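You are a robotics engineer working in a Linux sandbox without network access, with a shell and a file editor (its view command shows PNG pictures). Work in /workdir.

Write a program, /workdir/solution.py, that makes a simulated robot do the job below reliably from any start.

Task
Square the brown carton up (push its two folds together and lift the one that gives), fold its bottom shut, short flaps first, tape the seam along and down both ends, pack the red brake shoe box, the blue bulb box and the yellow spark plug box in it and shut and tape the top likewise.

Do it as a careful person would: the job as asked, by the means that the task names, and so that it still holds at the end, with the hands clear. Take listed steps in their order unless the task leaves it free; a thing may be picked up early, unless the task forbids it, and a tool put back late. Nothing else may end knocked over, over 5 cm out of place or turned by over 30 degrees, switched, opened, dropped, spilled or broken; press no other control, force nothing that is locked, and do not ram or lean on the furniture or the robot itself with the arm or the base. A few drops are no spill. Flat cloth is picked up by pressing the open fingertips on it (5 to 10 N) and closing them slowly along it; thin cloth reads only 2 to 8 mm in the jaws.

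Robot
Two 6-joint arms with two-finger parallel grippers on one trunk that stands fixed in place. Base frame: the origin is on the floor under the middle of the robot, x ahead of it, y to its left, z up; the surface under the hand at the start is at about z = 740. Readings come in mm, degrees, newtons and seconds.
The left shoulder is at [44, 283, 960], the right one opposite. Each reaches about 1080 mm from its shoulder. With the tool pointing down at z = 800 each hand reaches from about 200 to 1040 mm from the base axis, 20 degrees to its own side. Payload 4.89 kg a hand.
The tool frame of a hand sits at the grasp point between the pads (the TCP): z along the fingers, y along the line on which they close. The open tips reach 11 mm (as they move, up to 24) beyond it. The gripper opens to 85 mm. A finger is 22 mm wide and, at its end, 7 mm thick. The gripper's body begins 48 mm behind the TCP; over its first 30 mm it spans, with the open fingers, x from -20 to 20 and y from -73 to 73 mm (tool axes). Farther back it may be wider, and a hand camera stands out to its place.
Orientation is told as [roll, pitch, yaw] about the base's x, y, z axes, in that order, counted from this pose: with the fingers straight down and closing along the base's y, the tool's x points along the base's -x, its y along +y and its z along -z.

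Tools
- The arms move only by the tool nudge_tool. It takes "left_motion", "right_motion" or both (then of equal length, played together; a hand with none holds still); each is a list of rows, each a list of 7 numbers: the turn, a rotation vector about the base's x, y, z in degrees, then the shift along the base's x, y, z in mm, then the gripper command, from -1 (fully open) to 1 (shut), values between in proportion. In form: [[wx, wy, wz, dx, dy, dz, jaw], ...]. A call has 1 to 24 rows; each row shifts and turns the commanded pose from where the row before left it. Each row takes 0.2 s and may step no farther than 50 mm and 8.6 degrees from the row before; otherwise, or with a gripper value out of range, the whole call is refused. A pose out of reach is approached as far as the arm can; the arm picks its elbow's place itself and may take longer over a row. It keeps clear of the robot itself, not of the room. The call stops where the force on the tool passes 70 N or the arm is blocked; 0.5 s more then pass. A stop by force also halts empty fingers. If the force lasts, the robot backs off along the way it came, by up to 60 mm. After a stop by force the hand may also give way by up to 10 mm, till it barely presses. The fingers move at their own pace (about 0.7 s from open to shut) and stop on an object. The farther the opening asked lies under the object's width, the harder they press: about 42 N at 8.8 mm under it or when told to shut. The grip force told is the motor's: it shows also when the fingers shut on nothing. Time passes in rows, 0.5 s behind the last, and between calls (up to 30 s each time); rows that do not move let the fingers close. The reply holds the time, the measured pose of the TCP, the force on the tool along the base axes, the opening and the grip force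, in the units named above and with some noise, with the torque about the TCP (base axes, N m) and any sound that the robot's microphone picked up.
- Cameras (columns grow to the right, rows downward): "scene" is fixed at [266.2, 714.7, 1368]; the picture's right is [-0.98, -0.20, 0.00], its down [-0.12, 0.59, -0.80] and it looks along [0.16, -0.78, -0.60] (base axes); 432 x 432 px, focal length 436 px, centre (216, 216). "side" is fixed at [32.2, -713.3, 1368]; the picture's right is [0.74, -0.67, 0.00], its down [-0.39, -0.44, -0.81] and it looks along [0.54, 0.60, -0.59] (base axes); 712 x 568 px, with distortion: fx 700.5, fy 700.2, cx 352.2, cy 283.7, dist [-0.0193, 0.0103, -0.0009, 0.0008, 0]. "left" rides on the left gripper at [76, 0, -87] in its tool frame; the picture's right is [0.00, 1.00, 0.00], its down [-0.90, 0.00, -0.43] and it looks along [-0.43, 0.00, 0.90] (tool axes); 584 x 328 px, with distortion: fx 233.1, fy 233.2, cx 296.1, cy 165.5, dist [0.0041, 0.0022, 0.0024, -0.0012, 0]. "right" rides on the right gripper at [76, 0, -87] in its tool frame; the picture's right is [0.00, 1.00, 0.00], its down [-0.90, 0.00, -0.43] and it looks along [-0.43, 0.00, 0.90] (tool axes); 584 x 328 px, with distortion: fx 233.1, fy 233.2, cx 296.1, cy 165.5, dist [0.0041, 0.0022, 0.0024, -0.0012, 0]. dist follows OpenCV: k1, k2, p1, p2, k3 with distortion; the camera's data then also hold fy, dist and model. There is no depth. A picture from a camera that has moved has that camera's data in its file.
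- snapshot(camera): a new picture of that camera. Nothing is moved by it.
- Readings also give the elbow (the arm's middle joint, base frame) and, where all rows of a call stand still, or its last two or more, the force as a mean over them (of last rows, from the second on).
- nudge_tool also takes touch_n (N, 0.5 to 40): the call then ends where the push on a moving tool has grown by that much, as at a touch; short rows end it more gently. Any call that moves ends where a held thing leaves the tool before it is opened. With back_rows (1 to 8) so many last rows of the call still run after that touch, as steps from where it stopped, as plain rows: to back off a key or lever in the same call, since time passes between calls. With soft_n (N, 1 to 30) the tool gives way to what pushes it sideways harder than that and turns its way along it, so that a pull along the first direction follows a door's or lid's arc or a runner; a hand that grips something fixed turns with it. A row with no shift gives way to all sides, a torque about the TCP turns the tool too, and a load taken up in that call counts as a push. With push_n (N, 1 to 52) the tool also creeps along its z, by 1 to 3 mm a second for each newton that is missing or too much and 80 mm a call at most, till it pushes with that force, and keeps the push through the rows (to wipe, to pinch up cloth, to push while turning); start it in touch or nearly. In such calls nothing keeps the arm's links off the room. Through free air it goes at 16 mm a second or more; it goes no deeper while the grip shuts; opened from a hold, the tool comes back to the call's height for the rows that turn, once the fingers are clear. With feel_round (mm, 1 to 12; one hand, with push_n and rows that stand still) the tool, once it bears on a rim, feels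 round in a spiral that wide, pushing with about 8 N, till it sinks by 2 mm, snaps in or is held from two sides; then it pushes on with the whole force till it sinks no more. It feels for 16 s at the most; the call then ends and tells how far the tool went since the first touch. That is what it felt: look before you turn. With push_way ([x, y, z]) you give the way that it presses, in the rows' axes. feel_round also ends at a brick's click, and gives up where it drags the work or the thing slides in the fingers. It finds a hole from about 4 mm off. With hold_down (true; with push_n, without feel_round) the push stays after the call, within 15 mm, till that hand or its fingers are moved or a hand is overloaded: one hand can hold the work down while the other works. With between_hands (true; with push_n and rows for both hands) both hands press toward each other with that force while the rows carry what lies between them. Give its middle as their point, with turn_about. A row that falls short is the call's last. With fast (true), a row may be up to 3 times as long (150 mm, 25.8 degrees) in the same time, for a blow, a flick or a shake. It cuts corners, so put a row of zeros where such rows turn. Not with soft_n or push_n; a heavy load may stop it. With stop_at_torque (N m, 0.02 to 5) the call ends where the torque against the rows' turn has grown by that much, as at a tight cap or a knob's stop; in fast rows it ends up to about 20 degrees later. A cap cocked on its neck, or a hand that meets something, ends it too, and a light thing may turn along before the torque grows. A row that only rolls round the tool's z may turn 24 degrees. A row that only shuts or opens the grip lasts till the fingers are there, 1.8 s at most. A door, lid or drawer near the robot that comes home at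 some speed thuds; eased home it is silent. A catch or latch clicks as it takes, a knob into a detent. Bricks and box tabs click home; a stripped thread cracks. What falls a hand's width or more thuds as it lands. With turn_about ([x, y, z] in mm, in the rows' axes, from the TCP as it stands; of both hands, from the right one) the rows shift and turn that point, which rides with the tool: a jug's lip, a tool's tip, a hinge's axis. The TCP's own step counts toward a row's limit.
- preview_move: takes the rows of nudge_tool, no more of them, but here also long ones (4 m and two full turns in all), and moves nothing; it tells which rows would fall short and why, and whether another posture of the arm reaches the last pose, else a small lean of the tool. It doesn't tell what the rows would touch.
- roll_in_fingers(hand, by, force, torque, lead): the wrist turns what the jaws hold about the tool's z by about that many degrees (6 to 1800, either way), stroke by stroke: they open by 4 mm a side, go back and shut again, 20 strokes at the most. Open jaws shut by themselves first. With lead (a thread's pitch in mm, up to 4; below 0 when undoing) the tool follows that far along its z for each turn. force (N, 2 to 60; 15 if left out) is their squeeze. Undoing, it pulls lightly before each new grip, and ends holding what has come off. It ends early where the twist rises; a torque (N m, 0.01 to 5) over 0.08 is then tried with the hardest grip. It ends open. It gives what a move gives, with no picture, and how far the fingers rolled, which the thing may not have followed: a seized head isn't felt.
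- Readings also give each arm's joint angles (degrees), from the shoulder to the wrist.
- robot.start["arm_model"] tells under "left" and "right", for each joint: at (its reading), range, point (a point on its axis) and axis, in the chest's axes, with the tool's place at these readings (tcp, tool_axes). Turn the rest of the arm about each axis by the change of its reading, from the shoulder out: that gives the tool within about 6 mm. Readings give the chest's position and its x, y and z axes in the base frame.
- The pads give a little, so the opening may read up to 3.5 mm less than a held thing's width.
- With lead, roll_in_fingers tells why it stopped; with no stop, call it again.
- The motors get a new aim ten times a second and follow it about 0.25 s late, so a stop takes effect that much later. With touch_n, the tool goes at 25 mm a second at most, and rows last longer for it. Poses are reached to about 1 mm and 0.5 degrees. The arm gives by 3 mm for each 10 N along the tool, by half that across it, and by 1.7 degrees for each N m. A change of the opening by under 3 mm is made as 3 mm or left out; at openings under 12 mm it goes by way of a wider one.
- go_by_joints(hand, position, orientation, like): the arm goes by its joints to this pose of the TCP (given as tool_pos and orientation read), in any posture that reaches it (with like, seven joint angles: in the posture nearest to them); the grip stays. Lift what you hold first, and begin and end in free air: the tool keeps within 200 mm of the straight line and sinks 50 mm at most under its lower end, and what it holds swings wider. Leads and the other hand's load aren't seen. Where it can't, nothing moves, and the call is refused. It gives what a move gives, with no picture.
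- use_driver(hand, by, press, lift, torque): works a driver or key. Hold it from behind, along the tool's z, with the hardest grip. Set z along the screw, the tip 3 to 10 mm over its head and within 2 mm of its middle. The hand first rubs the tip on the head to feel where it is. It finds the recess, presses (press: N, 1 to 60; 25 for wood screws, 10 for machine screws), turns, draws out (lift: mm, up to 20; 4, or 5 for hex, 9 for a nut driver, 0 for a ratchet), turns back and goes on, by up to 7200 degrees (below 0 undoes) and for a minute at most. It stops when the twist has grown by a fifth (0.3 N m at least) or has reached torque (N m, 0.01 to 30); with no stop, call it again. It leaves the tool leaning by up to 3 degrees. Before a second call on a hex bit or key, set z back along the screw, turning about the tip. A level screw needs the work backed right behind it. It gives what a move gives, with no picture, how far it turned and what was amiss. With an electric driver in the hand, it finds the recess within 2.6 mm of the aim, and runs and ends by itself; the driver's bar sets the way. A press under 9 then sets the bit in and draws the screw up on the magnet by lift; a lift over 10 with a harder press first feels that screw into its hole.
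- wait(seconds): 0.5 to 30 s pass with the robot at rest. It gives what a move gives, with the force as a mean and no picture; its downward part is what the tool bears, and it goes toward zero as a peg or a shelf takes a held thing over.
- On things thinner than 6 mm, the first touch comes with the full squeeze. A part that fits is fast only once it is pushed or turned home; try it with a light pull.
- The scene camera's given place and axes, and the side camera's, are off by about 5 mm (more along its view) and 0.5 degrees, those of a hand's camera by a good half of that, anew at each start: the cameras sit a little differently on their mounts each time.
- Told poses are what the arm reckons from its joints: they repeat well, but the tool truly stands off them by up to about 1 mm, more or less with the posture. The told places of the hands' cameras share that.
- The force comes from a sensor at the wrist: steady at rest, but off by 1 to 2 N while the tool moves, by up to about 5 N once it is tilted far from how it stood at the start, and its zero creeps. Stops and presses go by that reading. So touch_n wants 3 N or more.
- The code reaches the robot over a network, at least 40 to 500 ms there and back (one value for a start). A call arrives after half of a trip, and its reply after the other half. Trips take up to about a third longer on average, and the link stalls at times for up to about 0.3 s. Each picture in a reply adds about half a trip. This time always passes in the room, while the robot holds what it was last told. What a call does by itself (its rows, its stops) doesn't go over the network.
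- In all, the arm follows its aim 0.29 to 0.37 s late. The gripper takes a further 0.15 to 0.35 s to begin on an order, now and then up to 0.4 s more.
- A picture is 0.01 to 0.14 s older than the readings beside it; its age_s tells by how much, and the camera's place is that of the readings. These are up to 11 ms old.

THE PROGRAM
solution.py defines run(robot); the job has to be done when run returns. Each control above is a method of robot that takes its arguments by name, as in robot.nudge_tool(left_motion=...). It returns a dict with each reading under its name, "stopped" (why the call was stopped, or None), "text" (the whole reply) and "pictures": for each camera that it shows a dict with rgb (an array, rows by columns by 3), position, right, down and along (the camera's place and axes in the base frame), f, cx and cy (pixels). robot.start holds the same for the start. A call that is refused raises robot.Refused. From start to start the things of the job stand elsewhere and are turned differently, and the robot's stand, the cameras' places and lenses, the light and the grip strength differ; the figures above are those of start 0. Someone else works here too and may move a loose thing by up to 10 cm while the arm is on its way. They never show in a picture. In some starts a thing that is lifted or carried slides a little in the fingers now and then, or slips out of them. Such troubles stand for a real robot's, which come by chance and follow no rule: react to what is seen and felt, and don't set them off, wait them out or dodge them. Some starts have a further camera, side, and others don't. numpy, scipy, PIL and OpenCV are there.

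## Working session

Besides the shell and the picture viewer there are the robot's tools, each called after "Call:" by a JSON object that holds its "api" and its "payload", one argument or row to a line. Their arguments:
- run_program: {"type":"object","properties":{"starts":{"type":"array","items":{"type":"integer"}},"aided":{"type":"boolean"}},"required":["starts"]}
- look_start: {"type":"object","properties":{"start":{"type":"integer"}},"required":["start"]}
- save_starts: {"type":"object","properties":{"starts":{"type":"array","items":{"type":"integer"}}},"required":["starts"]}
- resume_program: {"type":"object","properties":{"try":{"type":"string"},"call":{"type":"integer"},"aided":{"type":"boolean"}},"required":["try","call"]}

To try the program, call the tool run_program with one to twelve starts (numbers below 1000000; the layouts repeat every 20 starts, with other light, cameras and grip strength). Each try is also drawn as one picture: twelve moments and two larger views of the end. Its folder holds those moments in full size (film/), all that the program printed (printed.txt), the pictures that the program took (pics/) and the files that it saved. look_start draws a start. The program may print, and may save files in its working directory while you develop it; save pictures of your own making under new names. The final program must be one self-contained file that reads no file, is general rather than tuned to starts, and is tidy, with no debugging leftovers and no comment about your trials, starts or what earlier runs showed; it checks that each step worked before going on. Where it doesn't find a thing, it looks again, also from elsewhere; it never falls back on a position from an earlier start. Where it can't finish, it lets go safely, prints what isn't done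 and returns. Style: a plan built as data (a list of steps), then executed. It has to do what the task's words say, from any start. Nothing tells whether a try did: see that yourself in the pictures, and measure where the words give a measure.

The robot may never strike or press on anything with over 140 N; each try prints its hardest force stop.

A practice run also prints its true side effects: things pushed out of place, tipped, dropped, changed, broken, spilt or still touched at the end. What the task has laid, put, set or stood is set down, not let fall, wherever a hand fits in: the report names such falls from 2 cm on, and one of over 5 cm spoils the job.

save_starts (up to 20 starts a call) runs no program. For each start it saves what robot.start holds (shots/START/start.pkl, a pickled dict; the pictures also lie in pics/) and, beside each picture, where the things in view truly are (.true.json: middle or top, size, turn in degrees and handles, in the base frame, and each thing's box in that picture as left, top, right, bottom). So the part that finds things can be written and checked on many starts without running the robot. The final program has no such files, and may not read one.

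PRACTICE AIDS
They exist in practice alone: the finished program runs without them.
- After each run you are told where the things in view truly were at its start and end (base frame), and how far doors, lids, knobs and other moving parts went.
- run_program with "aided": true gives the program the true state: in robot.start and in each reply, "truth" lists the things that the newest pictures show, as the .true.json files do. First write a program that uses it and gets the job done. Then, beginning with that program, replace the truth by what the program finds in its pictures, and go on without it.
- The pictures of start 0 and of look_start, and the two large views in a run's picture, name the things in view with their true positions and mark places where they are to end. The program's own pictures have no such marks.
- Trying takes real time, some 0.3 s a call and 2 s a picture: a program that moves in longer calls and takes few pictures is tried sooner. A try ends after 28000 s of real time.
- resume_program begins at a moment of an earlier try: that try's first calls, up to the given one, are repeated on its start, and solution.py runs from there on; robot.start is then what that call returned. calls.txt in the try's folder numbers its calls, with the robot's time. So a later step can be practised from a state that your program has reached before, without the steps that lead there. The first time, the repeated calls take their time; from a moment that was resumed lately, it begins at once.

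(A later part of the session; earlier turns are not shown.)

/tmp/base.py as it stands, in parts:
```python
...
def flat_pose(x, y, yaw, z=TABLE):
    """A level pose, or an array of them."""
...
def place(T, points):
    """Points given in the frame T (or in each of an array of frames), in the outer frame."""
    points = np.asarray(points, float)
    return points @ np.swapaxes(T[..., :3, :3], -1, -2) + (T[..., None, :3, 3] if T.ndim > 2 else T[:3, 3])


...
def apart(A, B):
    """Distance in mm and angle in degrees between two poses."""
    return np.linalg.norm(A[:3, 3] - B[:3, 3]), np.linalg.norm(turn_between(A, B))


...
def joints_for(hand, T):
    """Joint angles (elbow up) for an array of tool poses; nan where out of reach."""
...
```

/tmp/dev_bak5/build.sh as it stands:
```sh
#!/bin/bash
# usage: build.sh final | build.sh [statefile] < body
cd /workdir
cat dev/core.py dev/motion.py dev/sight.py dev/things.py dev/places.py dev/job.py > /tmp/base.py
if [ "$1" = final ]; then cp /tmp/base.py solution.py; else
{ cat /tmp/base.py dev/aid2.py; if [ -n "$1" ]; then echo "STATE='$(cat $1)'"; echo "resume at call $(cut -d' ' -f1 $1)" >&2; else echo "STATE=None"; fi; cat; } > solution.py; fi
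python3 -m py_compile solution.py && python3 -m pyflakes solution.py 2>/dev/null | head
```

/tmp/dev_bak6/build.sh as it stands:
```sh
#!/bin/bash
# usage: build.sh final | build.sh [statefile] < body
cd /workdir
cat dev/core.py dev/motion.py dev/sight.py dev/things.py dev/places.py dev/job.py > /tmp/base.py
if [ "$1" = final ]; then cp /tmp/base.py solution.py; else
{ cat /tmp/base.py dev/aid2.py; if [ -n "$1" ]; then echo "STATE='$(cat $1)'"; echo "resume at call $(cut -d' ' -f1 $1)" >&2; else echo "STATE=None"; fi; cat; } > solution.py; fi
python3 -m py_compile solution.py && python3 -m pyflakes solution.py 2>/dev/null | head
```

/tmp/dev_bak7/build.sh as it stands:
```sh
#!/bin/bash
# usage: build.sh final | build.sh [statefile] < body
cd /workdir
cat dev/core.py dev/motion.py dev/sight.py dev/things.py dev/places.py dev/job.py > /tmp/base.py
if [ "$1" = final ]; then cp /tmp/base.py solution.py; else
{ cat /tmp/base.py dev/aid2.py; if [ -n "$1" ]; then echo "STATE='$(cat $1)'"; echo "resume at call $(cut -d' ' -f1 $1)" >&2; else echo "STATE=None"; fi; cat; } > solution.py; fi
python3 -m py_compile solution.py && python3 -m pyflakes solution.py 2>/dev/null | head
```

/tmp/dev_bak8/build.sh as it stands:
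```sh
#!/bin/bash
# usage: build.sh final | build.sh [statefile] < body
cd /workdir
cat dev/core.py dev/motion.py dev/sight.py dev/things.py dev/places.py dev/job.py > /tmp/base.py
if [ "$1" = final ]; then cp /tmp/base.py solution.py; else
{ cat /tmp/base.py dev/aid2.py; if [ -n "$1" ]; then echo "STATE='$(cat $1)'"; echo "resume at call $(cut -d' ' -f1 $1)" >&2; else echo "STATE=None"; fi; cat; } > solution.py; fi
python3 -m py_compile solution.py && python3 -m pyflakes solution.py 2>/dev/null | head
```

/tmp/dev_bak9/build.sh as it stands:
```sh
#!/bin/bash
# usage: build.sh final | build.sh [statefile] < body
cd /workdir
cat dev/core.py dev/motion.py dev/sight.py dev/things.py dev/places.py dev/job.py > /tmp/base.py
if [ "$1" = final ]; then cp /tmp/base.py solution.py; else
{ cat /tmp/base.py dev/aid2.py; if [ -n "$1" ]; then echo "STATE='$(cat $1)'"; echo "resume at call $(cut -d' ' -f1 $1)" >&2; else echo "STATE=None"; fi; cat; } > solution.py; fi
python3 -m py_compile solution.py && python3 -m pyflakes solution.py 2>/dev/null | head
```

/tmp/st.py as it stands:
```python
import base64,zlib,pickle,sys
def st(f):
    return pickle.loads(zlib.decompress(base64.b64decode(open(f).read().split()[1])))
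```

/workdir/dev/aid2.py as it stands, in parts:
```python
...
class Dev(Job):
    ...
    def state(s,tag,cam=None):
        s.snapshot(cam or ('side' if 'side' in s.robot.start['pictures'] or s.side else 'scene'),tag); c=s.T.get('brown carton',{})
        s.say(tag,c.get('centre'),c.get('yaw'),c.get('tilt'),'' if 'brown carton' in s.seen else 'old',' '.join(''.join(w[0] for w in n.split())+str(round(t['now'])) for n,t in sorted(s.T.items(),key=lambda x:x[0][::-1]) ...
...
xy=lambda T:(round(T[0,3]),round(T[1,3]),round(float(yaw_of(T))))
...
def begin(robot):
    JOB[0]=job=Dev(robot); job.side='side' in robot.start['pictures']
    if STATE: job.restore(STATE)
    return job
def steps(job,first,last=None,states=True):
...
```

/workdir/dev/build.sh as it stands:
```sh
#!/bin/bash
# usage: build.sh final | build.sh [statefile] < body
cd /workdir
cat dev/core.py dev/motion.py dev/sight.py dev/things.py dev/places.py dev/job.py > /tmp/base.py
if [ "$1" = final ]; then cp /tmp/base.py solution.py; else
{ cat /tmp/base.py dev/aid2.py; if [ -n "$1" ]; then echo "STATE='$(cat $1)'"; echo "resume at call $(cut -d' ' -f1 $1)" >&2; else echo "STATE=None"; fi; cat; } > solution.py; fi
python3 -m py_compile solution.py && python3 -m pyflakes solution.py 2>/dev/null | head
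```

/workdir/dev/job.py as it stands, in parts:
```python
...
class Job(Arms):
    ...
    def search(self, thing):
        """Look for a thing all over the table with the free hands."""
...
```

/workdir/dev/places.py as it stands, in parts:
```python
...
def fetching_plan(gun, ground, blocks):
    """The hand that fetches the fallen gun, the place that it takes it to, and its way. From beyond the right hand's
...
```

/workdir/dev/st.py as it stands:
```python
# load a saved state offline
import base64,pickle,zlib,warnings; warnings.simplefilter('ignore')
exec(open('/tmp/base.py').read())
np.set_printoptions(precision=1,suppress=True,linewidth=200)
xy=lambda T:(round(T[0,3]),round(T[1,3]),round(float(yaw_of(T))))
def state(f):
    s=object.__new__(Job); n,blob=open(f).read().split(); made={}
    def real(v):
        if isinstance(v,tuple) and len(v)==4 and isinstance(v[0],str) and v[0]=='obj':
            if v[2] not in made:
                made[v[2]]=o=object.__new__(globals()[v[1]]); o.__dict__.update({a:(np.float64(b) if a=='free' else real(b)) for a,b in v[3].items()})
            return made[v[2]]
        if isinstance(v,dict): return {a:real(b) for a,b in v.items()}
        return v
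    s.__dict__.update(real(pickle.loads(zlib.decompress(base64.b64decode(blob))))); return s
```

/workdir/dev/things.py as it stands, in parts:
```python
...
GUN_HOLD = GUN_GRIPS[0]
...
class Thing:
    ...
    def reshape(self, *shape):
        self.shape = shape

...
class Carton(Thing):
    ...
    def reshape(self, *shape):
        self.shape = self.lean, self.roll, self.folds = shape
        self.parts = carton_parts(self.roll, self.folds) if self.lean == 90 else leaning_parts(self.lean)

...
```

```bash
cd /workdir; export OMP_NUM_THREADS=1; sed -n '/^def begin/,$p' dev/aid2.py; dev/build.sh runs/069_start134/state5.txt <<'E'
def run(robot):
    j=begin(robot); j.most=5; j.gun.home=j.gun.place.copy(); j.gun.place=flat_pose(577,-272,-66); j.gun.reshape(2)
    steps(j,5,5)
E
cat > /tmp/t_f.py <<'E'
exec(open('dev/st.py').read())
import time
s=state('runs/069_start134/state5.txt'); g=s.gun; g.home=g.place.copy()
tall={n:b for n,b in s.blocks.items() if n in ('carton','leaflet','shelf')}
for p,post in (((609,-180,-86),2),((655,-137,-91),1),((612,-472,-39),1),((614,-637,85),2),((500,100,30),2)):
    g.place=flat_pose(*p); g.reshape(post); t=time.time()
    h,goal,way=fetching_plan(g,s.blocks['ground'],tall)
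    print(p,h,xy(goal),joints_for(h,way[[0,2,3,-1]]).round().tolist(),round(time.time()-t,1))
g.place=g.home; g.reshape(0); print(apart(g.grip,GUN_HOLD))
E
python3 /tmp/t_f.py
```

```text
def begin(robot):
    JOB[0]=job=Dev(robot); job.side='side' in robot.start['pictures']
    if STATE: job.restore(STATE)
    return job
def steps(job,first,last=None,states=True):
    global print
    real=print; print=lambda *a,**k: real(*a,**k) if k else None
    try:
        for k,entry in list(enumerate(PLAN))[first:last]:
            job.say('==',k,entry[0],'wall %.0f'%(time.perf_counter()-T0),{k:round(v) for k,v in WALL.items()})
            if not job.do(*entry): job.say('GAVE UP at',k,brief=True); break
            if states: job.state('s%d'%k)
            job.save(k+1)
        else: job.say('all done',brief=True)
    except Exception: job.say(traceback.format_exc()); BRIEF.append(traceback.format_exc()[-500:])
    real('\n'.join(BRIEF[:7]+BRIEF[7:][-1:]))
(609, -180, -86) right (348, -622, 8) [[14.0, 34.0, 105.0, 139.0, 90.0, 100.0], [14.0, 14.0, 77.0, 91.0, 90.0, 100.0], [-43.0, -14.0, 127.0, 127.0, 65.0, -58.0], [-62.0, 31.0, 112.0, 88.0, 82.0, -84.0]] 2.6
(655, -137, -91) right (348, -622, 8) [[17.0, 41.0, 92.0, 133.0, 90.0, 108.0], [17.0, 24.0, 64.0, 88.0, 90.0, 108.0], [-42.0, -4.0, 118.0, 134.0, 67.0, 133.0], [-59.0, 6.0, 147.0, 153.0, 90.0, 113.0]] 0.0
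(612, -472, -39) right (348, -622, 8) [[-22.0, 34.0, 102.0, 112.0, 83.0, 16.0], [-18.0, 2.0, 91.0, 93.0, 90.0, 21.0], [-42.0, -4.0, 118.0, 134.0, 67.0, 133.0], [-59.0, 6.0, 147.0, 153.0, 90.0, 113.0]] 0.0
(614, -637, 85) right (348, -622, 8) [[-37.0, 34.0, 106.0, 140.0, 90.0, -122.0], [-37.0, 13.0, 78.0, 91.0, 90.0, -122.0], [-43.0, -14.0, 127.0, 127.0, 65.0, -58.0], [-62.0, 31.0, 112.0, 88.0, 82.0, -84.0]] 0.0
(500, 100, 30) right (348, -622, 8) [[38.0, 48.0, 74.0, 98.0, 87.0, 7.0], [39.0, 20.0, 70.0, 90.0, 90.0, 9.0], [-43.0, -14.0, 127.0, 127.0, 65.0, -58.0], [-62.0, 31.0, 112.0, 88.0, 82.0, -84.0]] 0.0
(np.float64(0.0), np.float64(0.0))resume at call 92
```

Call:
{"api": "resume_program", "payload": {
  "try": "069_start134",
  "call": 146,
  "aided": true
}}

```text
start 134: the program ran to its end; ended at 320 s after 0 calls; force stops 0; side effects: none; picture: runs/070_start134/film.png
truly, at the start (base frame, mm): brown carton middle [433.0, -198.0, 742.0], turned -92.0 degrees; red brake shoe box middle [424.0, 138.0, 776.0], turned 115.0 degrees; brown carton inside top [388.0, -197.0, 828.0], turned -92.0 degrees; blue bulb box middle [508.0, 171.0, 780.0], turned 111.0 degrees; yellow spark plug box middle [587.0, 202.0, 771.0], turned 108.0 degrees; carton leaflet middle [857.0, -274.0, 873.0], turned -84.0 degrees; spares board middle [508.0, 171.0, 749.0], turned 111.0 degrees; brown carton back top flap middle [520.0, -372.0, 752.0], turned to 0.0 degrees (shut 90.0, open 0.0); brown carton right top flap middle [515.0, -407.0, 745.0], turned to -0.0 degrees (shut 90.0, open 0.0); brown carton front top flap middle [526.0, -202.0, 742.0], turned to 0.0 degrees (shut 90.0, open 0.0); brown carton left top flap middle [524.0, -167.0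, 749.0], turned to 0.0 degrees (shut 90.0, open 0.0); brown carton back wall middle [426.0, -368.0, 752.0], turned to 178.0 degrees (shut 90.0, open 0.0); brown carton right wall middle [425.0, -404.0, 745.0], turned to 2.0 degrees (shut 90.0, open 0.0); brown carton left wall middle [434.0, -163.0, 749.0], turned to 2.0 degrees (shut 90.0, open 0.0); water tub middle [816.0, 250.0, 767.0], turned -90.0 degrees; red tape gun middle [440.0, -592.0, 769.0], turned 8.0 degrees
truly, at the end (base frame, mm): brown carton middle [372.0, -171.0, 876.0], turned -117.0 degrees; red brake shoe box middle [424.0, 138.0, 776.0], turned 115.0 degrees; brown carton inside top [449.0, -211.0, 921.0], turned -117.0 degrees; blue bulb box middle [508.0, 171.0, 780.0], turned 111.0 degrees; yellow spark plug box middle [587.0, 202.0, 771.0], turned 108.0 degrees; brown carton right bottom flap middle [413.0, -284.0, 923.0], turned to 89.9 degrees (shut 90.0, open 0.0); brown carton back bottom flap middle [493.0, -240.0, 953.0], turned to 53.3 degrees (shut 90.0, open 0.0); brown carton front bottom flap middle [403.0, -187.0, 953.0], turned to 53.3 degrees (shut 90.0, open 0.0); brown carton right wall middle [392.0, -322.0, 876.0], turned to 87.7 degrees (shut 90.0, open 0.0); brown carton back wall middle [524.0, -256.0, 876.0], turned to 92.3 degrees (shut 90.0, open 0.0); brown carton left bottom flap middle [482.0, -143.0, 924.0], turned to 89.1 degrees (shut 90.0, open 0.0); brown carton left wall middle [503.0, -105.0, 876.0], turned to 87.7 degrees (shut 90.0, open 0.0); red tape gun middle [616.0, -273.0, 789.0], turned -86.0 degrees; brown carton right top flap middle [392.0, -322.0, 787.0], turned to -0.0 degrees (shut 90.0, open 0.0); brown carton back top flap middle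 [523.0, -256.0, 783.0], turned to 1.0 degrees (shut 90.0, open 0.0); brown carton front top flap middle [373.0, -172.0, 783.0], turned to 1.2 degrees (shut 90.0, open 0.0)
truly, parts that move: brown carton back top flap turns from 90 (shut) to 0 (open) degrees: 0 at the start, -0.5 to 2.4 on the way, 1 at the end; brown carton right top flap turns from 90 (shut) to 0 (open) degrees: -0 at the start, -0 to -0 on the way, -0 at the end; brown carton front top flap turns from 90 (shut) to 0 (open) degrees: 0 at the start, 0 to 1.2 on the way, 1.2 at the end; brown carton left top flap turns from 90 (shut) to 0 (open) degrees: 0 at the start, 0 to 0 on the way, -0 at the end; brown carton back wall turns from 90 (shut) to 0 (open) degrees: 178 at the start, 45 to 178 on the way, 92.3 at the end; brown carton right wall turns from 90 (shut) to 0 (open) degrees: 2 at the start, 2 to 135 on the way, 87.7 at the end; brown carton left wall turns from 90 (shut) to 0 (open) degrees: 2 at the start, 2 to 135 on the way, 87.7 at the end; brown carton back bottom flap turns from 90 (shut) to 0 (open) degrees: 0 at the start, 0 to 90.3 on the way, 53.3 at the end
[92 320s] all done
```

```bash
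cd /workdir; export OMP_NUM_THREADS=1; dev/build.sh runs/069_start134/state5.txt <<'E'
def run(robot):
    j=begin(robot); j.most=5; j.gun.home=j.gun.place.copy(); j.gun.place=flat_pose(577,-272,-66); j.gun.reshape(2)
    steps(j,5,6)
E
```

```text
resume at call 92
```

Call:
{"api": "resume_program", "payload": {
  "try": "069_start134",
  "call": 146,
  "aided": true
}}

```text
start 134: the program ran to its end; ended at 422 s after 51 calls; force stops 4, the hardest at 79 N; side effects: none; picture: runs/071_start134/film.png
truly, at the start (base frame, mm): brown carton middle [433.0, -198.0, 742.0], turned -92.0 degrees; red brake shoe box middle [424.0, 138.0, 776.0], turned 115.0 degrees; brown carton inside top [388.0, -197.0, 828.0], turned -92.0 degrees; blue bulb box middle [508.0, 171.0, 780.0], turned 111.0 degrees; yellow spark plug box middle [587.0, 202.0, 771.0], turned 108.0 degrees; carton leaflet middle [857.0, -274.0, 873.0], turned -84.0 degrees; spares board middle [508.0, 171.0, 749.0], turned 111.0 degrees; brown carton back top flap middle [520.0, -372.0, 752.0], turned to 0.0 degrees (shut 90.0, open 0.0); brown carton right top flap middle [515.0, -407.0, 745.0], turned to -0.0 degrees (shut 90.0, open 0.0); brown carton front top flap middle [526.0, -202.0, 742.0], turned to 0.0 degrees (shut 90.0, open 0.0); brown carton left top flap middle [524.0, -167.0, 749.0], turned to 0.0 degrees (shut 90.0, open 0.0); brown carton back wall middle [426.0, -368.0, 752.0], turned to 178.0 degrees (shut 90.0, open 0.0); brown carton right wall middle [425.0, -404.0, 745.0], turned to 2.0 degrees (shut 90.0, open 0.0); brown carton left wall middle [434.0, -163.0, 749.0], turned to 2.0 degrees (shut 90.0, open 0.0); water tub middle [816.0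, 250.0, 767.0], turned -90.0 degrees; red tape gun middle [440.0, -592.0, 769.0], turned 8.0 degrees
truly, at the end (base frame, mm): brown carton middle [299.0, -172.0, 876.0], turned -106.0 degrees; red brake shoe box middle [424.0, 138.0, 776.0], turned 115.0 degrees; brown carton inside top [383.0, -196.0, 919.0], turned -106.0 degrees; blue bulb box middle [508.0, 171.0, 780.0], turned 111.0 degrees; yellow spark plug box middle [587.0, 202.0, 771.0], turned 108.0 degrees; brown carton back wall middle [464.0, -226.0, 873.0], turned to 92.3 degrees (shut 90.0, open 0.0); red tape gun middle [616.0, -273.0, 789.0], turned -86.0 degrees; brown carton back top flap middle [476.0, -229.0, 781.0], turned to -19.1 degrees (shut 90.0, open 0.0); brown carton back bottom flap middle [432.0, -217.0, 950.0], turned to 53.4 degrees (shut 90.0, open 0.0); brown carton left wall middle [415.0, -82.0, 875.0], turned to 87.7 degrees (shut 90.0, open 0.0); brown carton left bottom flap middle [402.0, -123.0, 922.0], turned to 88.9 degrees (shut 90.0, open 0.0); brown carton left top flap middle [413.0, -81.0, 785.0], turned to -0.0 degrees (shut 90.0, open 0.0); carton leaflet middle [857.0, -274.0, 873.0], turned -84.0 degrees; brown carton right bottom flap middle [362.0, -275.0, 922.0], turned to 89.3 degrees (shut 90.0, open 0.0); brown carton front bottom flap middle [333.0, -182.0, 953.0], turned to 52.5 degrees (shut 90.0, open 0.0); brown carton right wall middle [348.0, -316.0, 875.0], turned to 87.7 degrees (shut 90.0, open 0.0)
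truly, parts that move: brown carton back top flap turns from 90 (shut) to 0 (open) degrees: 0 at the start, -19.1 to 1.2 on the way, -19.1 at the end; brown carton right top flap turns from 90 (shut) to 0 (open) degrees: -0 at the start, -0 to -0 on the way, -0 at the end; brown carton front top flap turns from 90 (shut) to 0 (open) degrees: 0 at the start, 0 to 2.2 on the way, 1.6 at the end; brown carton left top flap turns from 90 (shut) to 0 (open) degrees: 0 at the start, 0 to 0 on the way, -0 at the end; brown carton back wall turns from 90 (shut) to 0 (open) degrees: 178 at the start, 92.1 to 178 on the way, 92.3 at the end; brown carton right wall turns from 90 (shut) to 0 (open) degrees: 2 at the start, 2 to 87.8 on the way, 87.7 at the end; brown carton left wall turns from 90 (shut) to 0 (open) degrees: 2 at the start, 2 to 87.9 on the way, 87.7 at the end; brown carton right bottom flap turns from 90 (shut) to 0 (open) degrees: 89.9 at the start, 89.3 to 89.9 on the way, 89.3 at the end
[94 326s] TROUBLE tape (0,) a move was stopped: a pose was out of reach
[102 339s] FETCH 2 (609, -179, -86) true [[609.0, -180.0, 772.0]] -86.0 90 right (348, -622, 8)
[105 350s] TROUBLE tape (0,) a move was stopped: stopped in row 6 (right hand): the force on the tool passed its limit at 70 N (the readings are from after the stop); the
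[112 362s] FETCH 2 (609, -177, -86) true [[609.0, -180.0, 772.0]] -86.0 90 right (348, -622, 8)
[117 374s] TROUBLE tape (0,) a move was stopped: stopped in row 2 (right hand): the force on the tool passed its limit at 71 N (the readings are from after the stop); the
[124 386s] FETCH 2 (609, -177, -86) true [[609.0, -180.0, 772.0]] -86.0 90 right (348, -622, 8)
[129 398s] TROUBLE tape (0,) a move was stopped: stopped in row 2 (right hand): the force on the tool passed its limit at 74 N (the readings are from after the stop); the
Traceback (most recent call last):
  File "solution.py", line 2144, in steps
    if not job.do(*entry): job.say('GAVE UP at',k,brief=True); break
           ~~~~~~^^^^^^^^
  File "solution.py", line 1438, in do
    trouble = self.attempt(step, *details)
  File "solution.py", line 2052, in attempt
    if s.troubles>=s.most or s.read['t']>1700: raise KeyError('enough')
                                               ^^^^^^^^^^^^^^^^^^^^^^^^
KeyError: 'enough'
```

```bash
cd /workdir; grep -v "  fit " runs/071_start134/log.txt | cut -c1-240 | head -50; python3 - <<'E'
import re
for l in open('runs/071_start134/text.txt'):
    k=int(l.split()[0]) if l.split() and l.split()[0].isdigit() else -1
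    if 92<k<118:
        g=lambda key:(re.search(key+r': ([^|]*)',l) or [0,''])[1]
        print(k,g('t'),g('left_tool_pos'),g('right_tool_pos'),g('right_orientation'),g('right_wrist_force'),g('right_grip_width'),g('right_finger_force'),g('out of reach, approached as far as the arm can'))
E
ls runs/071_start134 | tr '\n' ' '
```

```text
[92 320s] == 5 tape the bottom wall 7 {}
[93 322s]    OFF {'right': [84.8, 152.1]} {'right': [-12.0, 14.0, 0.0, 113.0, 132.0, 71.0, 62.0]} None
[94 326s]    OFF {'right': [0.0, 0.0]} {'right': [-8.0, 7.0, 0.0, 112.0, 126.0, 84.0, 175.0]} a pose was out of reach
[94 326s] TROUBLE tape (0,) a move was stopped: a pose was out of reach
[95 326s] t94 [372.0, -171.0, 876.0] -117.0 90  bw92 lw88 rw88 bbf53 lbf89 rbf90 fbf53 btf1 rtf0 ftf1
[97 329s]   touch left 0.0 [-0.2, -0.2, 1.4] 
[98 332s]   touch right 0.0 [0.2, -0.4, -0.6] 
[102 339s] FETCH 2 (609, -179, -86) true [[609.0, -180.0, 772.0]] -86.0 90 right (348, -622, 8)
[105 350s]    OFF {'right': [0.0, 0.0]} {'right': [14.0, 24.0, 0.0, 97.0, 118.0, 90.0, 100.0]} stopped in row 6 (right hand): the force on the tool passed its limit at 70 N (the readings are from after the stop); the commanded pose is now t
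[105 350s] TROUBLE tape (0,) a move was stopped: stopped in row 6 (right hand): the force on the tool passed its limit at 70 N (the readings are from after the stop); the commanded pose is now the measured one
[106 350s] t105 [353.0, -173.0, 876.0] -115.0 90  bw92 lw88 bbf56 lbf89 rbf90 fbf53 btf-2 ltf0 ftf2
[108 353s]   touch left 0.0 [-0.3, 1.0, 0.3] 
[109 358s]   touch right 0.0 [0.1, -0.2, -0.1] 
[112 362s] FETCH 2 (609, -177, -86) true [[609.0, -180.0, 772.0]] -86.0 90 right (348, -622, 8)
[116 372s]    OFF {'right': [20.8, 3.2]} {'right': [14.0, 24.0, 0.0, 96.0, 117.0, 89.0, 100.0]} None
[117 374s]    OFF {'right': [0.0, 0.0]} {'right': [14.0, 26.0, 0.0, 95.0, 120.0, 89.0, 100.0]} stopped in row 2 (right hand): the force on the tool passed its limit at 71 N (the readings are from after the stop); the commanded pose is now t
[117 374s] TROUBLE tape (0,) a move was stopped: stopped in row 2 (right hand): the force on the tool passed its limit at 71 N (the readings are from after the stop); the commanded pose is now the measured one
[118 374s] t117 [359.0, -172.0, 876.0] -115.0 90  bw92 lw88 bbf53 lbf89 rbf90 fbf53 btf1 ltf0 ftf0
[120 376s]   touch left 0.0 [-0.1, 0.3, 0.2] 
[121 382s]   touch right 0.0 [0.3, -0.2, -0.4] 
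[124 386s] FETCH 2 (609, -177, -86) true [[609.0, -180.0, 772.0]] -86.0 90 right (348, -622, 8)
[128 396s]    OFF {'right': [21.1, 3.0]} {'right': [14.0, 24.0, 0.0, 97.0, 118.0, 89.0, 100.0]} None
[129 398s]    OFF {'right': [0.0, 0.0]} {'right': [14.0, 25.0, 0.0, 95.0, 119.0, 88.0, 100.0]} stopped in row 2 (right hand): the force on the tool passed its limit at 74 N (the readings are from after the stop); the commanded pose is now t
[129 398s] TROUBLE tape (0,) a move was stopped: stopped in row 2 (right hand): the force on the tool passed its limit at 74 N (the readings are from after the stop); the commanded pose is now the measured one
[130 398s] t129 [358.0, -177.0, 876.0] -112.0 90  bw92 lw88 bbf53 lbf89 rbf90 fbf52 btf0 ltf0 ftf2
[132 400s]   touch left 0.0 [0.0, 1.4, 0.0] 
[133 405s]   touch right 0.0 [0.3, -0.2, -0.3] 
[136 409s] FETCH 2 (609, -178, -86) true [[609.0, -180.0, 772.0]] -86.0 90 right (348, -622, 8)
[140 420s]    OFF {'right': [19.8, 3.4]} {'right': [14.0, 24.0, 0.0, 96.0, 117.0, 89.0, 100.0]} None
[141 421s]    OFF {'right': [28.1, 2.2]} {'right': [14.0, 24.0, 0.0, 98.0, 124.0, 89.0, 99.0]} None
[142 422s]    OFF {'right': [0.0, 0.0]} {'right': [14.0, 25.0, 0.0, 96.0, 122.0, 89.0, 99.0]} stopped in row 2 (right hand): the force on the tool passed its limit at 79 N (the readings are from after the stop); the commanded pose is now th
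[142 422s] TROUBLE tape (0,) a move was stopped: stopped in row 2 (right hand): the force on the tool passed its limit at 79 N (the readings are from after the stop); the commanded pose is now the measured one
[143 422s] t142 [299.0, -172.0, 876.0] -106.0 91  bw92 lw88 rw88 bbf53 lbf89 rbf89 fbf52 btf-19 ltf0 ftf2
[143 422s] Traceback (most recent call last):
  File "solution.py", line 2144, in steps
    if not job.do(*entry): job.say('GAVE UP at',k,brief=True); break
           ~~~~~~^^^^^^^^
  File "solution.py", line 1438, in do
    trouble = self.attempt(step, *details)
  File "solution.py", line 2052, in attempt
    if s.troubles>=s.most or s.read['t']>1700: raise KeyError('enough')
                                               ^^^^^^^^^^^^^^^^^^^^^^^^
KeyError: 'enough'

93 321.8  [414.2, -280.0, 1014.6]  [628.2, -326.1, 914.2]  [13.4, 14.0, -71.4]  [-0.1, 0.1, -0.1]  50.4  0.0  
94 325.6  [414.2, -279.9, 1014.6]  [596.3, -337.9, 964.7]  [-5.5, 7.1, 176.2]  [0.4, -0.1, -0.4]  50.4  0.0  row 15 (row 15: joint 6 at its end (1 is at the shoulder); short by 2.0 mm and 4.0 degrees) 
96 327.1  [414.2, -279.9, 1014.6]  [596.3, -337.8, 964.5]  [-5.5, 7.1, 176.3]  [0.5, -0.3, -0.4]  50.4  0.0  
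97 328.9  [414.2, -279.9, 1014.6]  [596.3, -337.8, 964.5]  [-5.5, 7.1, 176.3]  [0.4, 0.1, -0.4]  50.4  0.0  
98 332.1  [414.2, -279.9, 1014.6]  [596.0, -338.0, 1023.8]  [-5.5, 7.1, 176.3]  [0.2, -0.4, -0.6]  50.4  0.1  
99 333.8  [414.2, -280.0, 1014.6]  [566.0, -382.0, 978.2]  [-10.9, 5.3, 179.2]  [0.4, 0.0, 0.3]  50.4  0.1  
101 338.6  [414.3, -279.9, 1014.6]  [614.6, -307.5, 970.9]  [-0.1, 10.0, -90.2]  [0.0, -0.1, 0.5]  50.4  0.1  
103 346.8  [400.3, 330.3, 1150.4]  [614.5, -307.5, 970.9]  [-0.1, 10.0, -90.2]  [-0.1, -0.4, 0.2]  50.4  0.0  
104 348.7  [400.3, 330.4, 1150.3]  [605.9, -143.7, 1031.6]  [0.1, -0.3, -86.1]  [0.3, -0.3, -0.2]  62.3  0.0  
105 350.4  [400.1, 330.2, 1150.4]  [610.0, -142.0, 906.2]  [-1.9, 0.0, -86.4]  [0.6, 0.3, 0.5]  65.2  0.0  
107 351.9  [400.4, 330.3, 1150.3]  [610.2, -141.8, 906.7]  [-1.2, -0.1, -86.3]  [0.9, -0.6, 0.5]  69.5  0.1  
108 352.9  [400.4, 330.3, 1150.3]  [610.2, -141.8, 906.7]  [-1.2, -0.1, -86.4]  [0.5, -0.4, 0.3]  69.5  0.0  
109 358.3  [400.4, 330.2, 1150.3]  [610.2, -142.2, 1017.2]  [-1.2, -0.1, -86.4]  [0.1, -0.2, -0.1]  62.3  0.1  
110 359.6  [400.4, 330.2, 1150.3]  [610.4, -142.2, 1087.0]  [-1.1, -0.1, -86.4]  [0.6, -0.1, -0.2]  62.3  0.0  
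111 362.2  [400.4, 330.3, 1150.3]  [653.1, -240.7, 982.3]  [-8.0, 1.3, -45.2]  [0.2, -0.2, 0.3]  62.3  0.1  
113 366.8  [400.4, 330.2, 1150.3]  [653.1, -240.7, 982.4]  [-8.0, 1.3, -45.2]  [0.1, -0.2, 0.3]  62.3  0.2  
114 368.0  [400.4, 330.2, 1150.3]  [652.6, -240.8, 1052.7]  [-7.9, 1.2, -45.2]  [0.2, -0.3, -0.1]  62.3  0.0  
115 370.2  [400.4, 330.2, 1150.3]  [606.0, -142.5, 951.6]  [0.1, 0.2, -85.9]  [0.5, -0.8, 0.4]  62.3  0.0  
116 372.5  [399.8, 330.5, 1150.4]  [606.9, -141.4, 902.5]  [-3.2, 0.4, -86.1]  [0.1, 1.7, 46.8]  65.9  13.4  
117 374.0  [400.9, 330.1, 1149.8]  [627.3, -138.4, 899.7]  [-0.7, 0.7, -86.0]  [1.8, -0.1, 0.6]  65.2  0.1  
c100r.json c100r.png c102r.json c102r.png c112r.json c112r.png c124r.json c124r.png c136r.json c136r.png calls.txt film film.png log.txt pics printed.txt solution.py t105.json t105.png t117.json t117.png t129.json t129.png t142.json t142.png t94.json t94.png text.txt 
```

View /workdir/runs/071_start134/film.png

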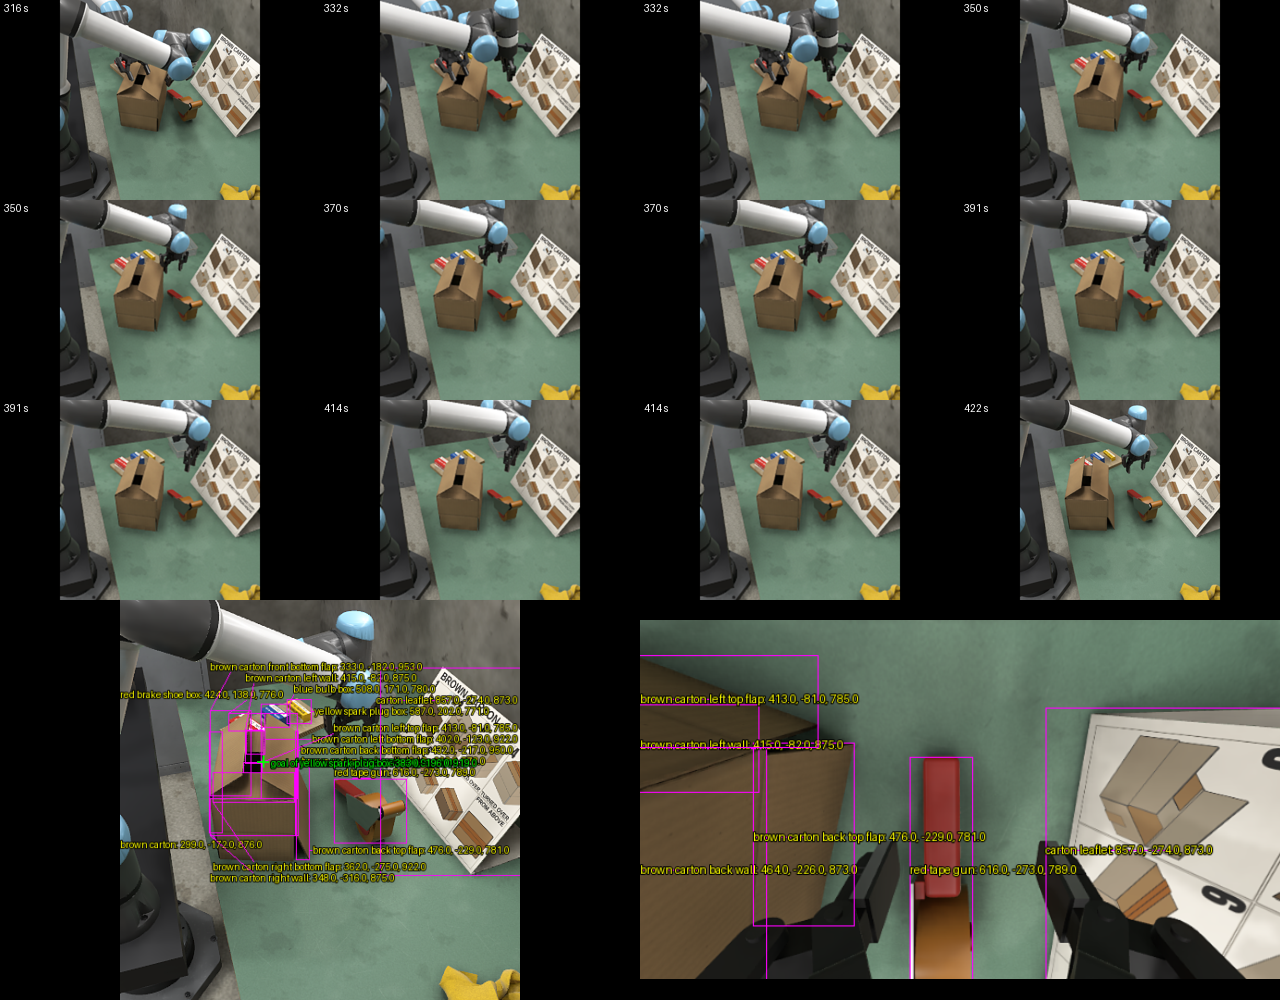

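```bash
cd /workdir; sed -n 1,135p dev/places.py; sed -n '/def stand/,/for _ in range(6)/p' dev/job.py
```

```text
# ---------------------------------------------------------------- choosing where to work

ENOUGH = 40.0
# Standing on its open flaps, the carton turns a little as the long flaps are pressed shut.
SWAY = pose(R=rot(Z, 3))
BOTTOM_SHUT = np.repeat((90, 0), 4).reshape(2, 2, 2)


def by_hand(hands, poses):
    """The poses of each of two hands, from an array of poses whose last index is the hand."""
    return dict(zip(hands, np.moveaxis(np.array(poses), -3, 0)))


def pair_room(poses, hands, widths, blocks):
    """The least clearance of each choice in an array of poses [choice, moment, hand]."""
    return least_room({h: (poses[:, :, i], hand_spheres(w)) for i, (h, w) in enumerate(zip(hands, widths))}, blocks)


def best_place(ground, ys, yaws, tests, cost):
    """The place on the table with the most room under all tests, less its cost; and that score.

    Each test sees only the places still in the race, and the best few are tried again more finely."""
    choices = flat_pose(*cuboid(ground.front + np.arange(110, 340, 18), ys, yaws).T)
    for _ in range(2):
        room = np.full(len(choices), ENOUGH)
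        for test in tests:
            keep = room >= min(np.sort(room)[-160:][0], 0)
            choices = choices[keep]
            batches = np.array_split(choices, len(choices) // 60 + 1)
            room = np.minimum(room[keep], np.concatenate([test(batch) for batch in batches]))
        scores = room - cost(choices)
        best = choices[np.argsort(-scores)[:4]]
        choices = (best[:, None] @ flat_pose(*cuboid((-7, 0, 7), (-7, 0, 7), (-3, 0, 3)).T, z=0)).reshape(-1, 4, 4)
    return best[0], scores.max()


def beside_fold(T, ground):
    """Where the hand that is to squeeze a fold at the pose T comes down, and its room to the fold and other things."""
    spots = cuboid(np.arange(6, 23, 2), np.arange(-40, 41, 10), (0,))
    poses = T @ np.array([pose(spot + OVERLAP * X) for spot in spots])
    room = ground.beside(place(poses, cuboid((-11, 11), (-38, -25, 25, 38), (0,)))).min(1) - 8
    room = np.minimum(room, spots[:, 0])
    best = np.argmax(room - np.abs(spots[:, 1]) / 20)
    return poses[best], room[best]


def lifting_place(carton, goal, angle):
    """The carton slides from where it lies to its goal while it is lifted."""
    return slide(carton.place, goal, np.interp(angle, (carton.lean + 12, min(carton.lean + 57, 88)), (0, 1)))


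def lifting_hands(carton, goal, angles, mirrored):
    places = np.stack([lifting_place(carton, goal, a) for a in angles], -3)
    return places[..., None, :, :] @ np.array([squaring_hands(a, mirrored) for a in angles])


def dragging_place(flat, mirrored, ground):
    """A place near by at which the hands get at both folds of the flat carton; None if they do where it lies."""
    def room(at):
        poses = at @ squaring_hands(FLAT, mirrored)
        arms = pair_room(poses[None, None], HANDS[::-1] if mirrored else HANDS, (60, 50), {})[0]
        return min(arms - 14, *(beside_fold(T, ground)[1] for T in poses))

    def worth(d):
        way = np.array([shifted(flat, t * d) for t in (0.25, 0.5, 0.75, 1)])
        outline = cuboid(np.linspace(-121, 121 + SHORT, 14), np.linspace(-134, 134, 10), (0,))
        return min(room(way[-1]), ground.room_for(way, outline).min(), 15) - np.linalg.norm(d) / 20

    steps = np.arange(-100, 101, 20)
    return None if room(flat) > 2 else shifted(flat, max(cuboid(steps, steps, (0,)), key=worth))


def carrying_hands(start, goal, roll, quarter, tilt, folds, fractions):
    """Hand poses [moment, hand] that carry the clamped carton just over the table and roll it by `quarter`."""
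    hands = [clamp_hands(middle_height(roll + quarter * t, folds) + 15, tilt + quarter * t, -8) for t in fractions]
    return np.stack([slide(start, goal, t) for t in fractions], -3)[..., None, :, :] @ np.array(hands)


def carrying_room(start, goal, roll, quarter, tilt, folds, blocks):
    """Clearance for carrying the carton to each of the goals, and for the hands' ways in and out."""
    path = carrying_hands(start, goal, roll, quarter, tilt, folds, np.linspace(0, 1, 5))
    come, go = (F[:, None, None] @ clamp_hover(middle_height(roll + q, folds), tilt + q)
                for F, q in ((start + 0 * goal, 0), (goal, quarter)))
    return pair_room(np.concatenate([come, path, go], 1), HANDS, (70, 70), blocks)


def clamp_hover(height, tilt):
    return backed(clamp_hands(height, tilt, 38), 30)


def squaring_place(carton, ground, blocks):
    """Where to square and turn the carton; whether the left hand lifts it."""
    def leaning_carton(choices):
        rooms = []
        for angle in (28, 38, 48, 60, 90, 137):
            section = [(u, 0) for u in np.linspace(-124, 124, 7)]
            section += [(u + d * cosd(angle), d * sind(angle)) for u in (-124, 124) for d in (45, 90, 130, 170)]
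            points = place(lifting_place(carton, choices, angle),
                           [(u, v, z) for u, z in section for v in np.linspace(-136, 136, 5)])
            rooms.append(np.min([blocks[name].distance(points) for name in blocks if name != 'table'], (0, 2)))
        return np.min(rooms, 0) + 15

    def turning(choices):
        level = choices @ pose(R=rot(Z, 180 * mirrored))
        return np.max([np.minimum(*[carrying_room(level, level, roll, -90, tilt, BOTTOM_SHUT, blocks)
                                    for roll in (180, 90)]) for tilt in (30, 45)], 0)

    def lifting(choices):
        hands, high = HANDS[::-1] if mirrored else HANDS, {n: b for n, b in blocks.items() if n != 'table'}
        both = pair_room(lifting_hands(carton, choices, (30, 42, 54, 70, 94), mirrored), hands, (60, 50), high)
        alone = lifting_hands(carton, choices, (115, 137), mirrored)[:, :, 1]
        return np.minimum(both + 10, least_room({hands[1]: (alone, hand_spheres(50))}, high))

    def cost(choices):
        turn = np.abs(wrap(yaw_of(choices) - yaw_of(carton.place)))
        return 0.02 * np.linalg.norm(choices[:, :2, 3] - carton.place[:2, 3], axis=1) + 0.06 * turn

    outline = cuboid((-124, 0, 134), (-136, 0, 136), (0,))
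    tests = [lambda choices: ground.room_for(choices, outline), leaning_carton, turning, lifting]
    found = []
    for mirrored in (False, True):
        yaws = np.arange(-90, -55, 10) + 180 * mirrored
        if np.abs(wrap(yaws - yaw_of(carton.place))).min() < 100:
            found.append((*best_place(ground, np.arange(-340, 20, 18), yaws, tests, cost), mirrored))
    goal, _, mirrored = max(found, key=lambda f: f[1])
    return goal, mirrored


def folding_room(places, end, kind, hands, blocks):
    moments = [pose(60 * Z) @ flap_hands(kind, 0, 20)] + [flap_hands(kind, a) for a in (0, PUSHED_TO[end, kind])]
    if (end, kind) == (TOP, LONG_FLAPS):
        moments += [(flap_hands(kind, COVERING)[0], keeping_hand(up)) for up in (-10, 125)]
    return pair_room((places @ pose(RIM_HEIGHT[end] * Z))[:, None, None] @ np.array(moments), hands, (50, 50), blocks)
    def stand(self, end):
        """Turn the carton, a quarter at a time, till it stands at its place with this end up."""
        carton = self.carton

        def best_tilt(start, goal, roll, quarter):
            def rated(tilt):
                room = carrying_room(start, goal[None], roll, quarter, tilt, carton.folds, self.clutter())[0]
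                return min(room, ENOUGH) - abs(tilt + quarter / 2) / 10, tilt

            _, rough = max(map(rated, np.arange(-45, 46, 15) - quarter / 2))
            return max(map(rated, rough + np.arange(-10, 11, 5)))

        for _ in range(6):
```

```bash
cd /workdir; sed -n '/^class Thing/,/^class Gun/p' dev/things.py
```

```text
class Thing:
    """Something on the table: its painted parts over a level pose, and where it was last seen."""
    hand = 'right'

    def __init__(self, name, parts, hue, area, least, spin):
        self.name, self.parts, self.hue, self.area, self.least, self.spin = name, parts, hue, area, least, spin
        self.place = self.shape = None

    def reshape(self, *shape):
        self.shape = shape

    def shapes(self):
        """The shapes in which it may be found, the likeliest first."""
        return [self.shape or ()]

    def twins(self, T):
        """The poses that look the same as T."""
        return [T]

    def looks(self):
        return self.parts

    def corners(self):
        return np.vstack([points for _, points in self.parts])

    def middle(self):
        """Where, on the table, the middle of its patch of colour lies."""
        return self.parts[0][1].mean(0) * (1, 1, 0)

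    def distance(self, points):
        return np.min([block_round(self.place, [part]).distance(points) for part in self.parts], 0)

    def best_fit(self, pictures, within):
        """The best pose no farther than `within` from the last, the weight that it covers and how well it fits."""
        height = TABLE + 0.7 * self.corners()[:, 2].max()
        patches = [T for p in pictures for T in p.patches(self.hue, height, *self.area)]
        seeds = [T @ pose(-self.middle()) for T in spun(patches, self.spin)]
        if self.place is not None:
            seeds = [self.place] + [T for T in seeds if apart(T, self.place)[0] < within]
        return fit(pictures, self.looks(), seeds, np.clip(np.ptp(self.corners()[:, 0]) / 12, 8, 30))

    def spot(self, pictures, within=140, shapes=None):
        """Find it in whichever shape fits best; the first has the benefit of the doubt. False if none fits."""
        before, found = self.shape or (), []
        for i, shape in enumerate(shapes or self.shapes()):
            self.reshape(*shape)
            T, total, quality = self.best_fit(pictures, within)
            if quality >= self.least:
                found.append((total * (1 if i else 1.03), T, shape))
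        if not found:
            self.reshape(*before)
            return False
        _, T, shape = max(found, key=lambda f: f[0])
        self.reshape(*shape)
        self.place = T if self.place is None else min(self.twins(T), key=lambda twin: apart(twin, self.place)[1])
        return True


class Carton(Thing):
    """Leaning at first, by an angle that is FLAT when it lies folded; then a square tube, rolled about its length."""

    def __init__(self):
        super().__init__('carton', None, 'card', (1.5e4, 3e5), 0.55, 90)
        self.reshape(FLAT, -90, np.zeros((2, 2, 2)))
        self.maybe = []

    def reshape(self, *shape):
        self.shape = self.lean, self.roll, self.folds = shape
        self.parts = carton_parts(self.roll, self.folds) if self.lean == 90 else leaning_parts(self.lean)

    def shapes(self):
        return [self.shape] + [s for s in self.maybe if not all(map(np.array_equal, s, self.shape))]

    def folded(self, flaps, angle):
        """Its shape with some flaps, an index into its folds, at another angle."""
        folds = self.folds.copy()
        folds[flaps] = angle
        return self.lean, self.roll, folds

    def twins(self, T):
        return [T, T @ pose(2 * self.middle(), rot(Z, 180))]

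    def middle(self):
        return block_round(pose(), self.parts).T[:3, 3] * (1, 1, 0)

    def distance(self, points):
        return block_round(self.place, self.parts).distance(points)

    def rim(self, end):
        return self.place @ pose(RIM_HEIGHT[end] * Z)

    def tell_sides(self, pictures):
        """The flat carton's outline is the same both ways round: the slots between its upper flaps tell which."""
        def slot_depth(T):
            depths = []
            for v, p in itertools.product((*range(-125, -55, 10), *range(65, 135, 10)), pictures):
                across = place(T, [(u, v, 11) for u in np.arange(38, 63)])
                if p.sample(p.hues['card'], across[[0, -1]]).min() > 0.5:
                    light = p.sample(p.light, across)
                    depths.append(np.median(light) - light.min())
            return np.mean(depths or [0])

        self.place = max(self.twins(self.place), key=slot_depth)

    def align_seam(self, end, picture):
        """Correct its place by the dark line between the shut long flaps, unless tape hides that."""
        places = self.place @ flat_pose(*cuboid((0,), np.linspace(-14, 14, 57), np.linspace(-5, 5, 41)).T, z=0)
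        line = cuboid(np.arange(-116, 117, 4), (0,), (RIM_HEIGHT[end] + CARD,))
        seam, *sides = (place(places, line + d * Y) for d in (0, -4, 4))
        card, light = (np.minimum(*[picture.sample(layer, points) for points in sides])
                       for layer in (picture.hues['card'] * picture.clear, picture.light))
        darkness = (card * np.clip(light - picture.sample(picture.light, seam), 0, 0.3)).mean(1)
        if darkness.max() > 0.07:
            self.place = places[np.argmax(darkness)]

    def tape_seen(self, end, pictures):
        """For the first end, the seam and the second end: the share that is more orange than the card beside it."""
        def yellowness(picture, points):
            return -picture.sample(picture.blueness, place(self.rim(end), points), np.nan)

        runs = [cuboid((s * (LONG / 2 + CARD),), (0,), np.arange(-30, -5, 4)) for s in (-1, 1)]
        shares = []
        for points, facing in ((runs[0], -X), (cuboid(np.arange(-110, 111, 10), (0,), (CARD,)), Z), (runs[1], X)):
            gains = [np.fmax(yellowness(p, points + 9 * Y), yellowness(p, points - 9 * Y))
                     - np.fmin(yellowness(p, points + 48 * Y), yellowness(p, points - 48 * Y))
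                     for p in pictures if (place(inv(self.rim(end)), p.told[:3, 3]) - points[0]) @ facing > 20]
            shares.append(np.mean(np.any(np.array(gains) > 0.12, 0)))
        return shares


class Loose(Thing):
    """A thing to be picked up. `grip` is the tool's pose in the thing's frame to take it with, `hold` the one that it
    is held with, `home` where it belongs while it is away, and `astray` how far it was last put back beside that."""
    grip = hold = home = None
    astray = np.eye(4)

    def way_up(self):
        """The tool's poses from taking it to holding it; it may turn in the fingers up to the fourth."""
        return [self.place @ self.body @ T @ swung(self.hold, blend(self.grip, self.hold, min(i / 3, 1)))
                for i, T in enumerate(self.lifted())]


class Gun(Loose):
```

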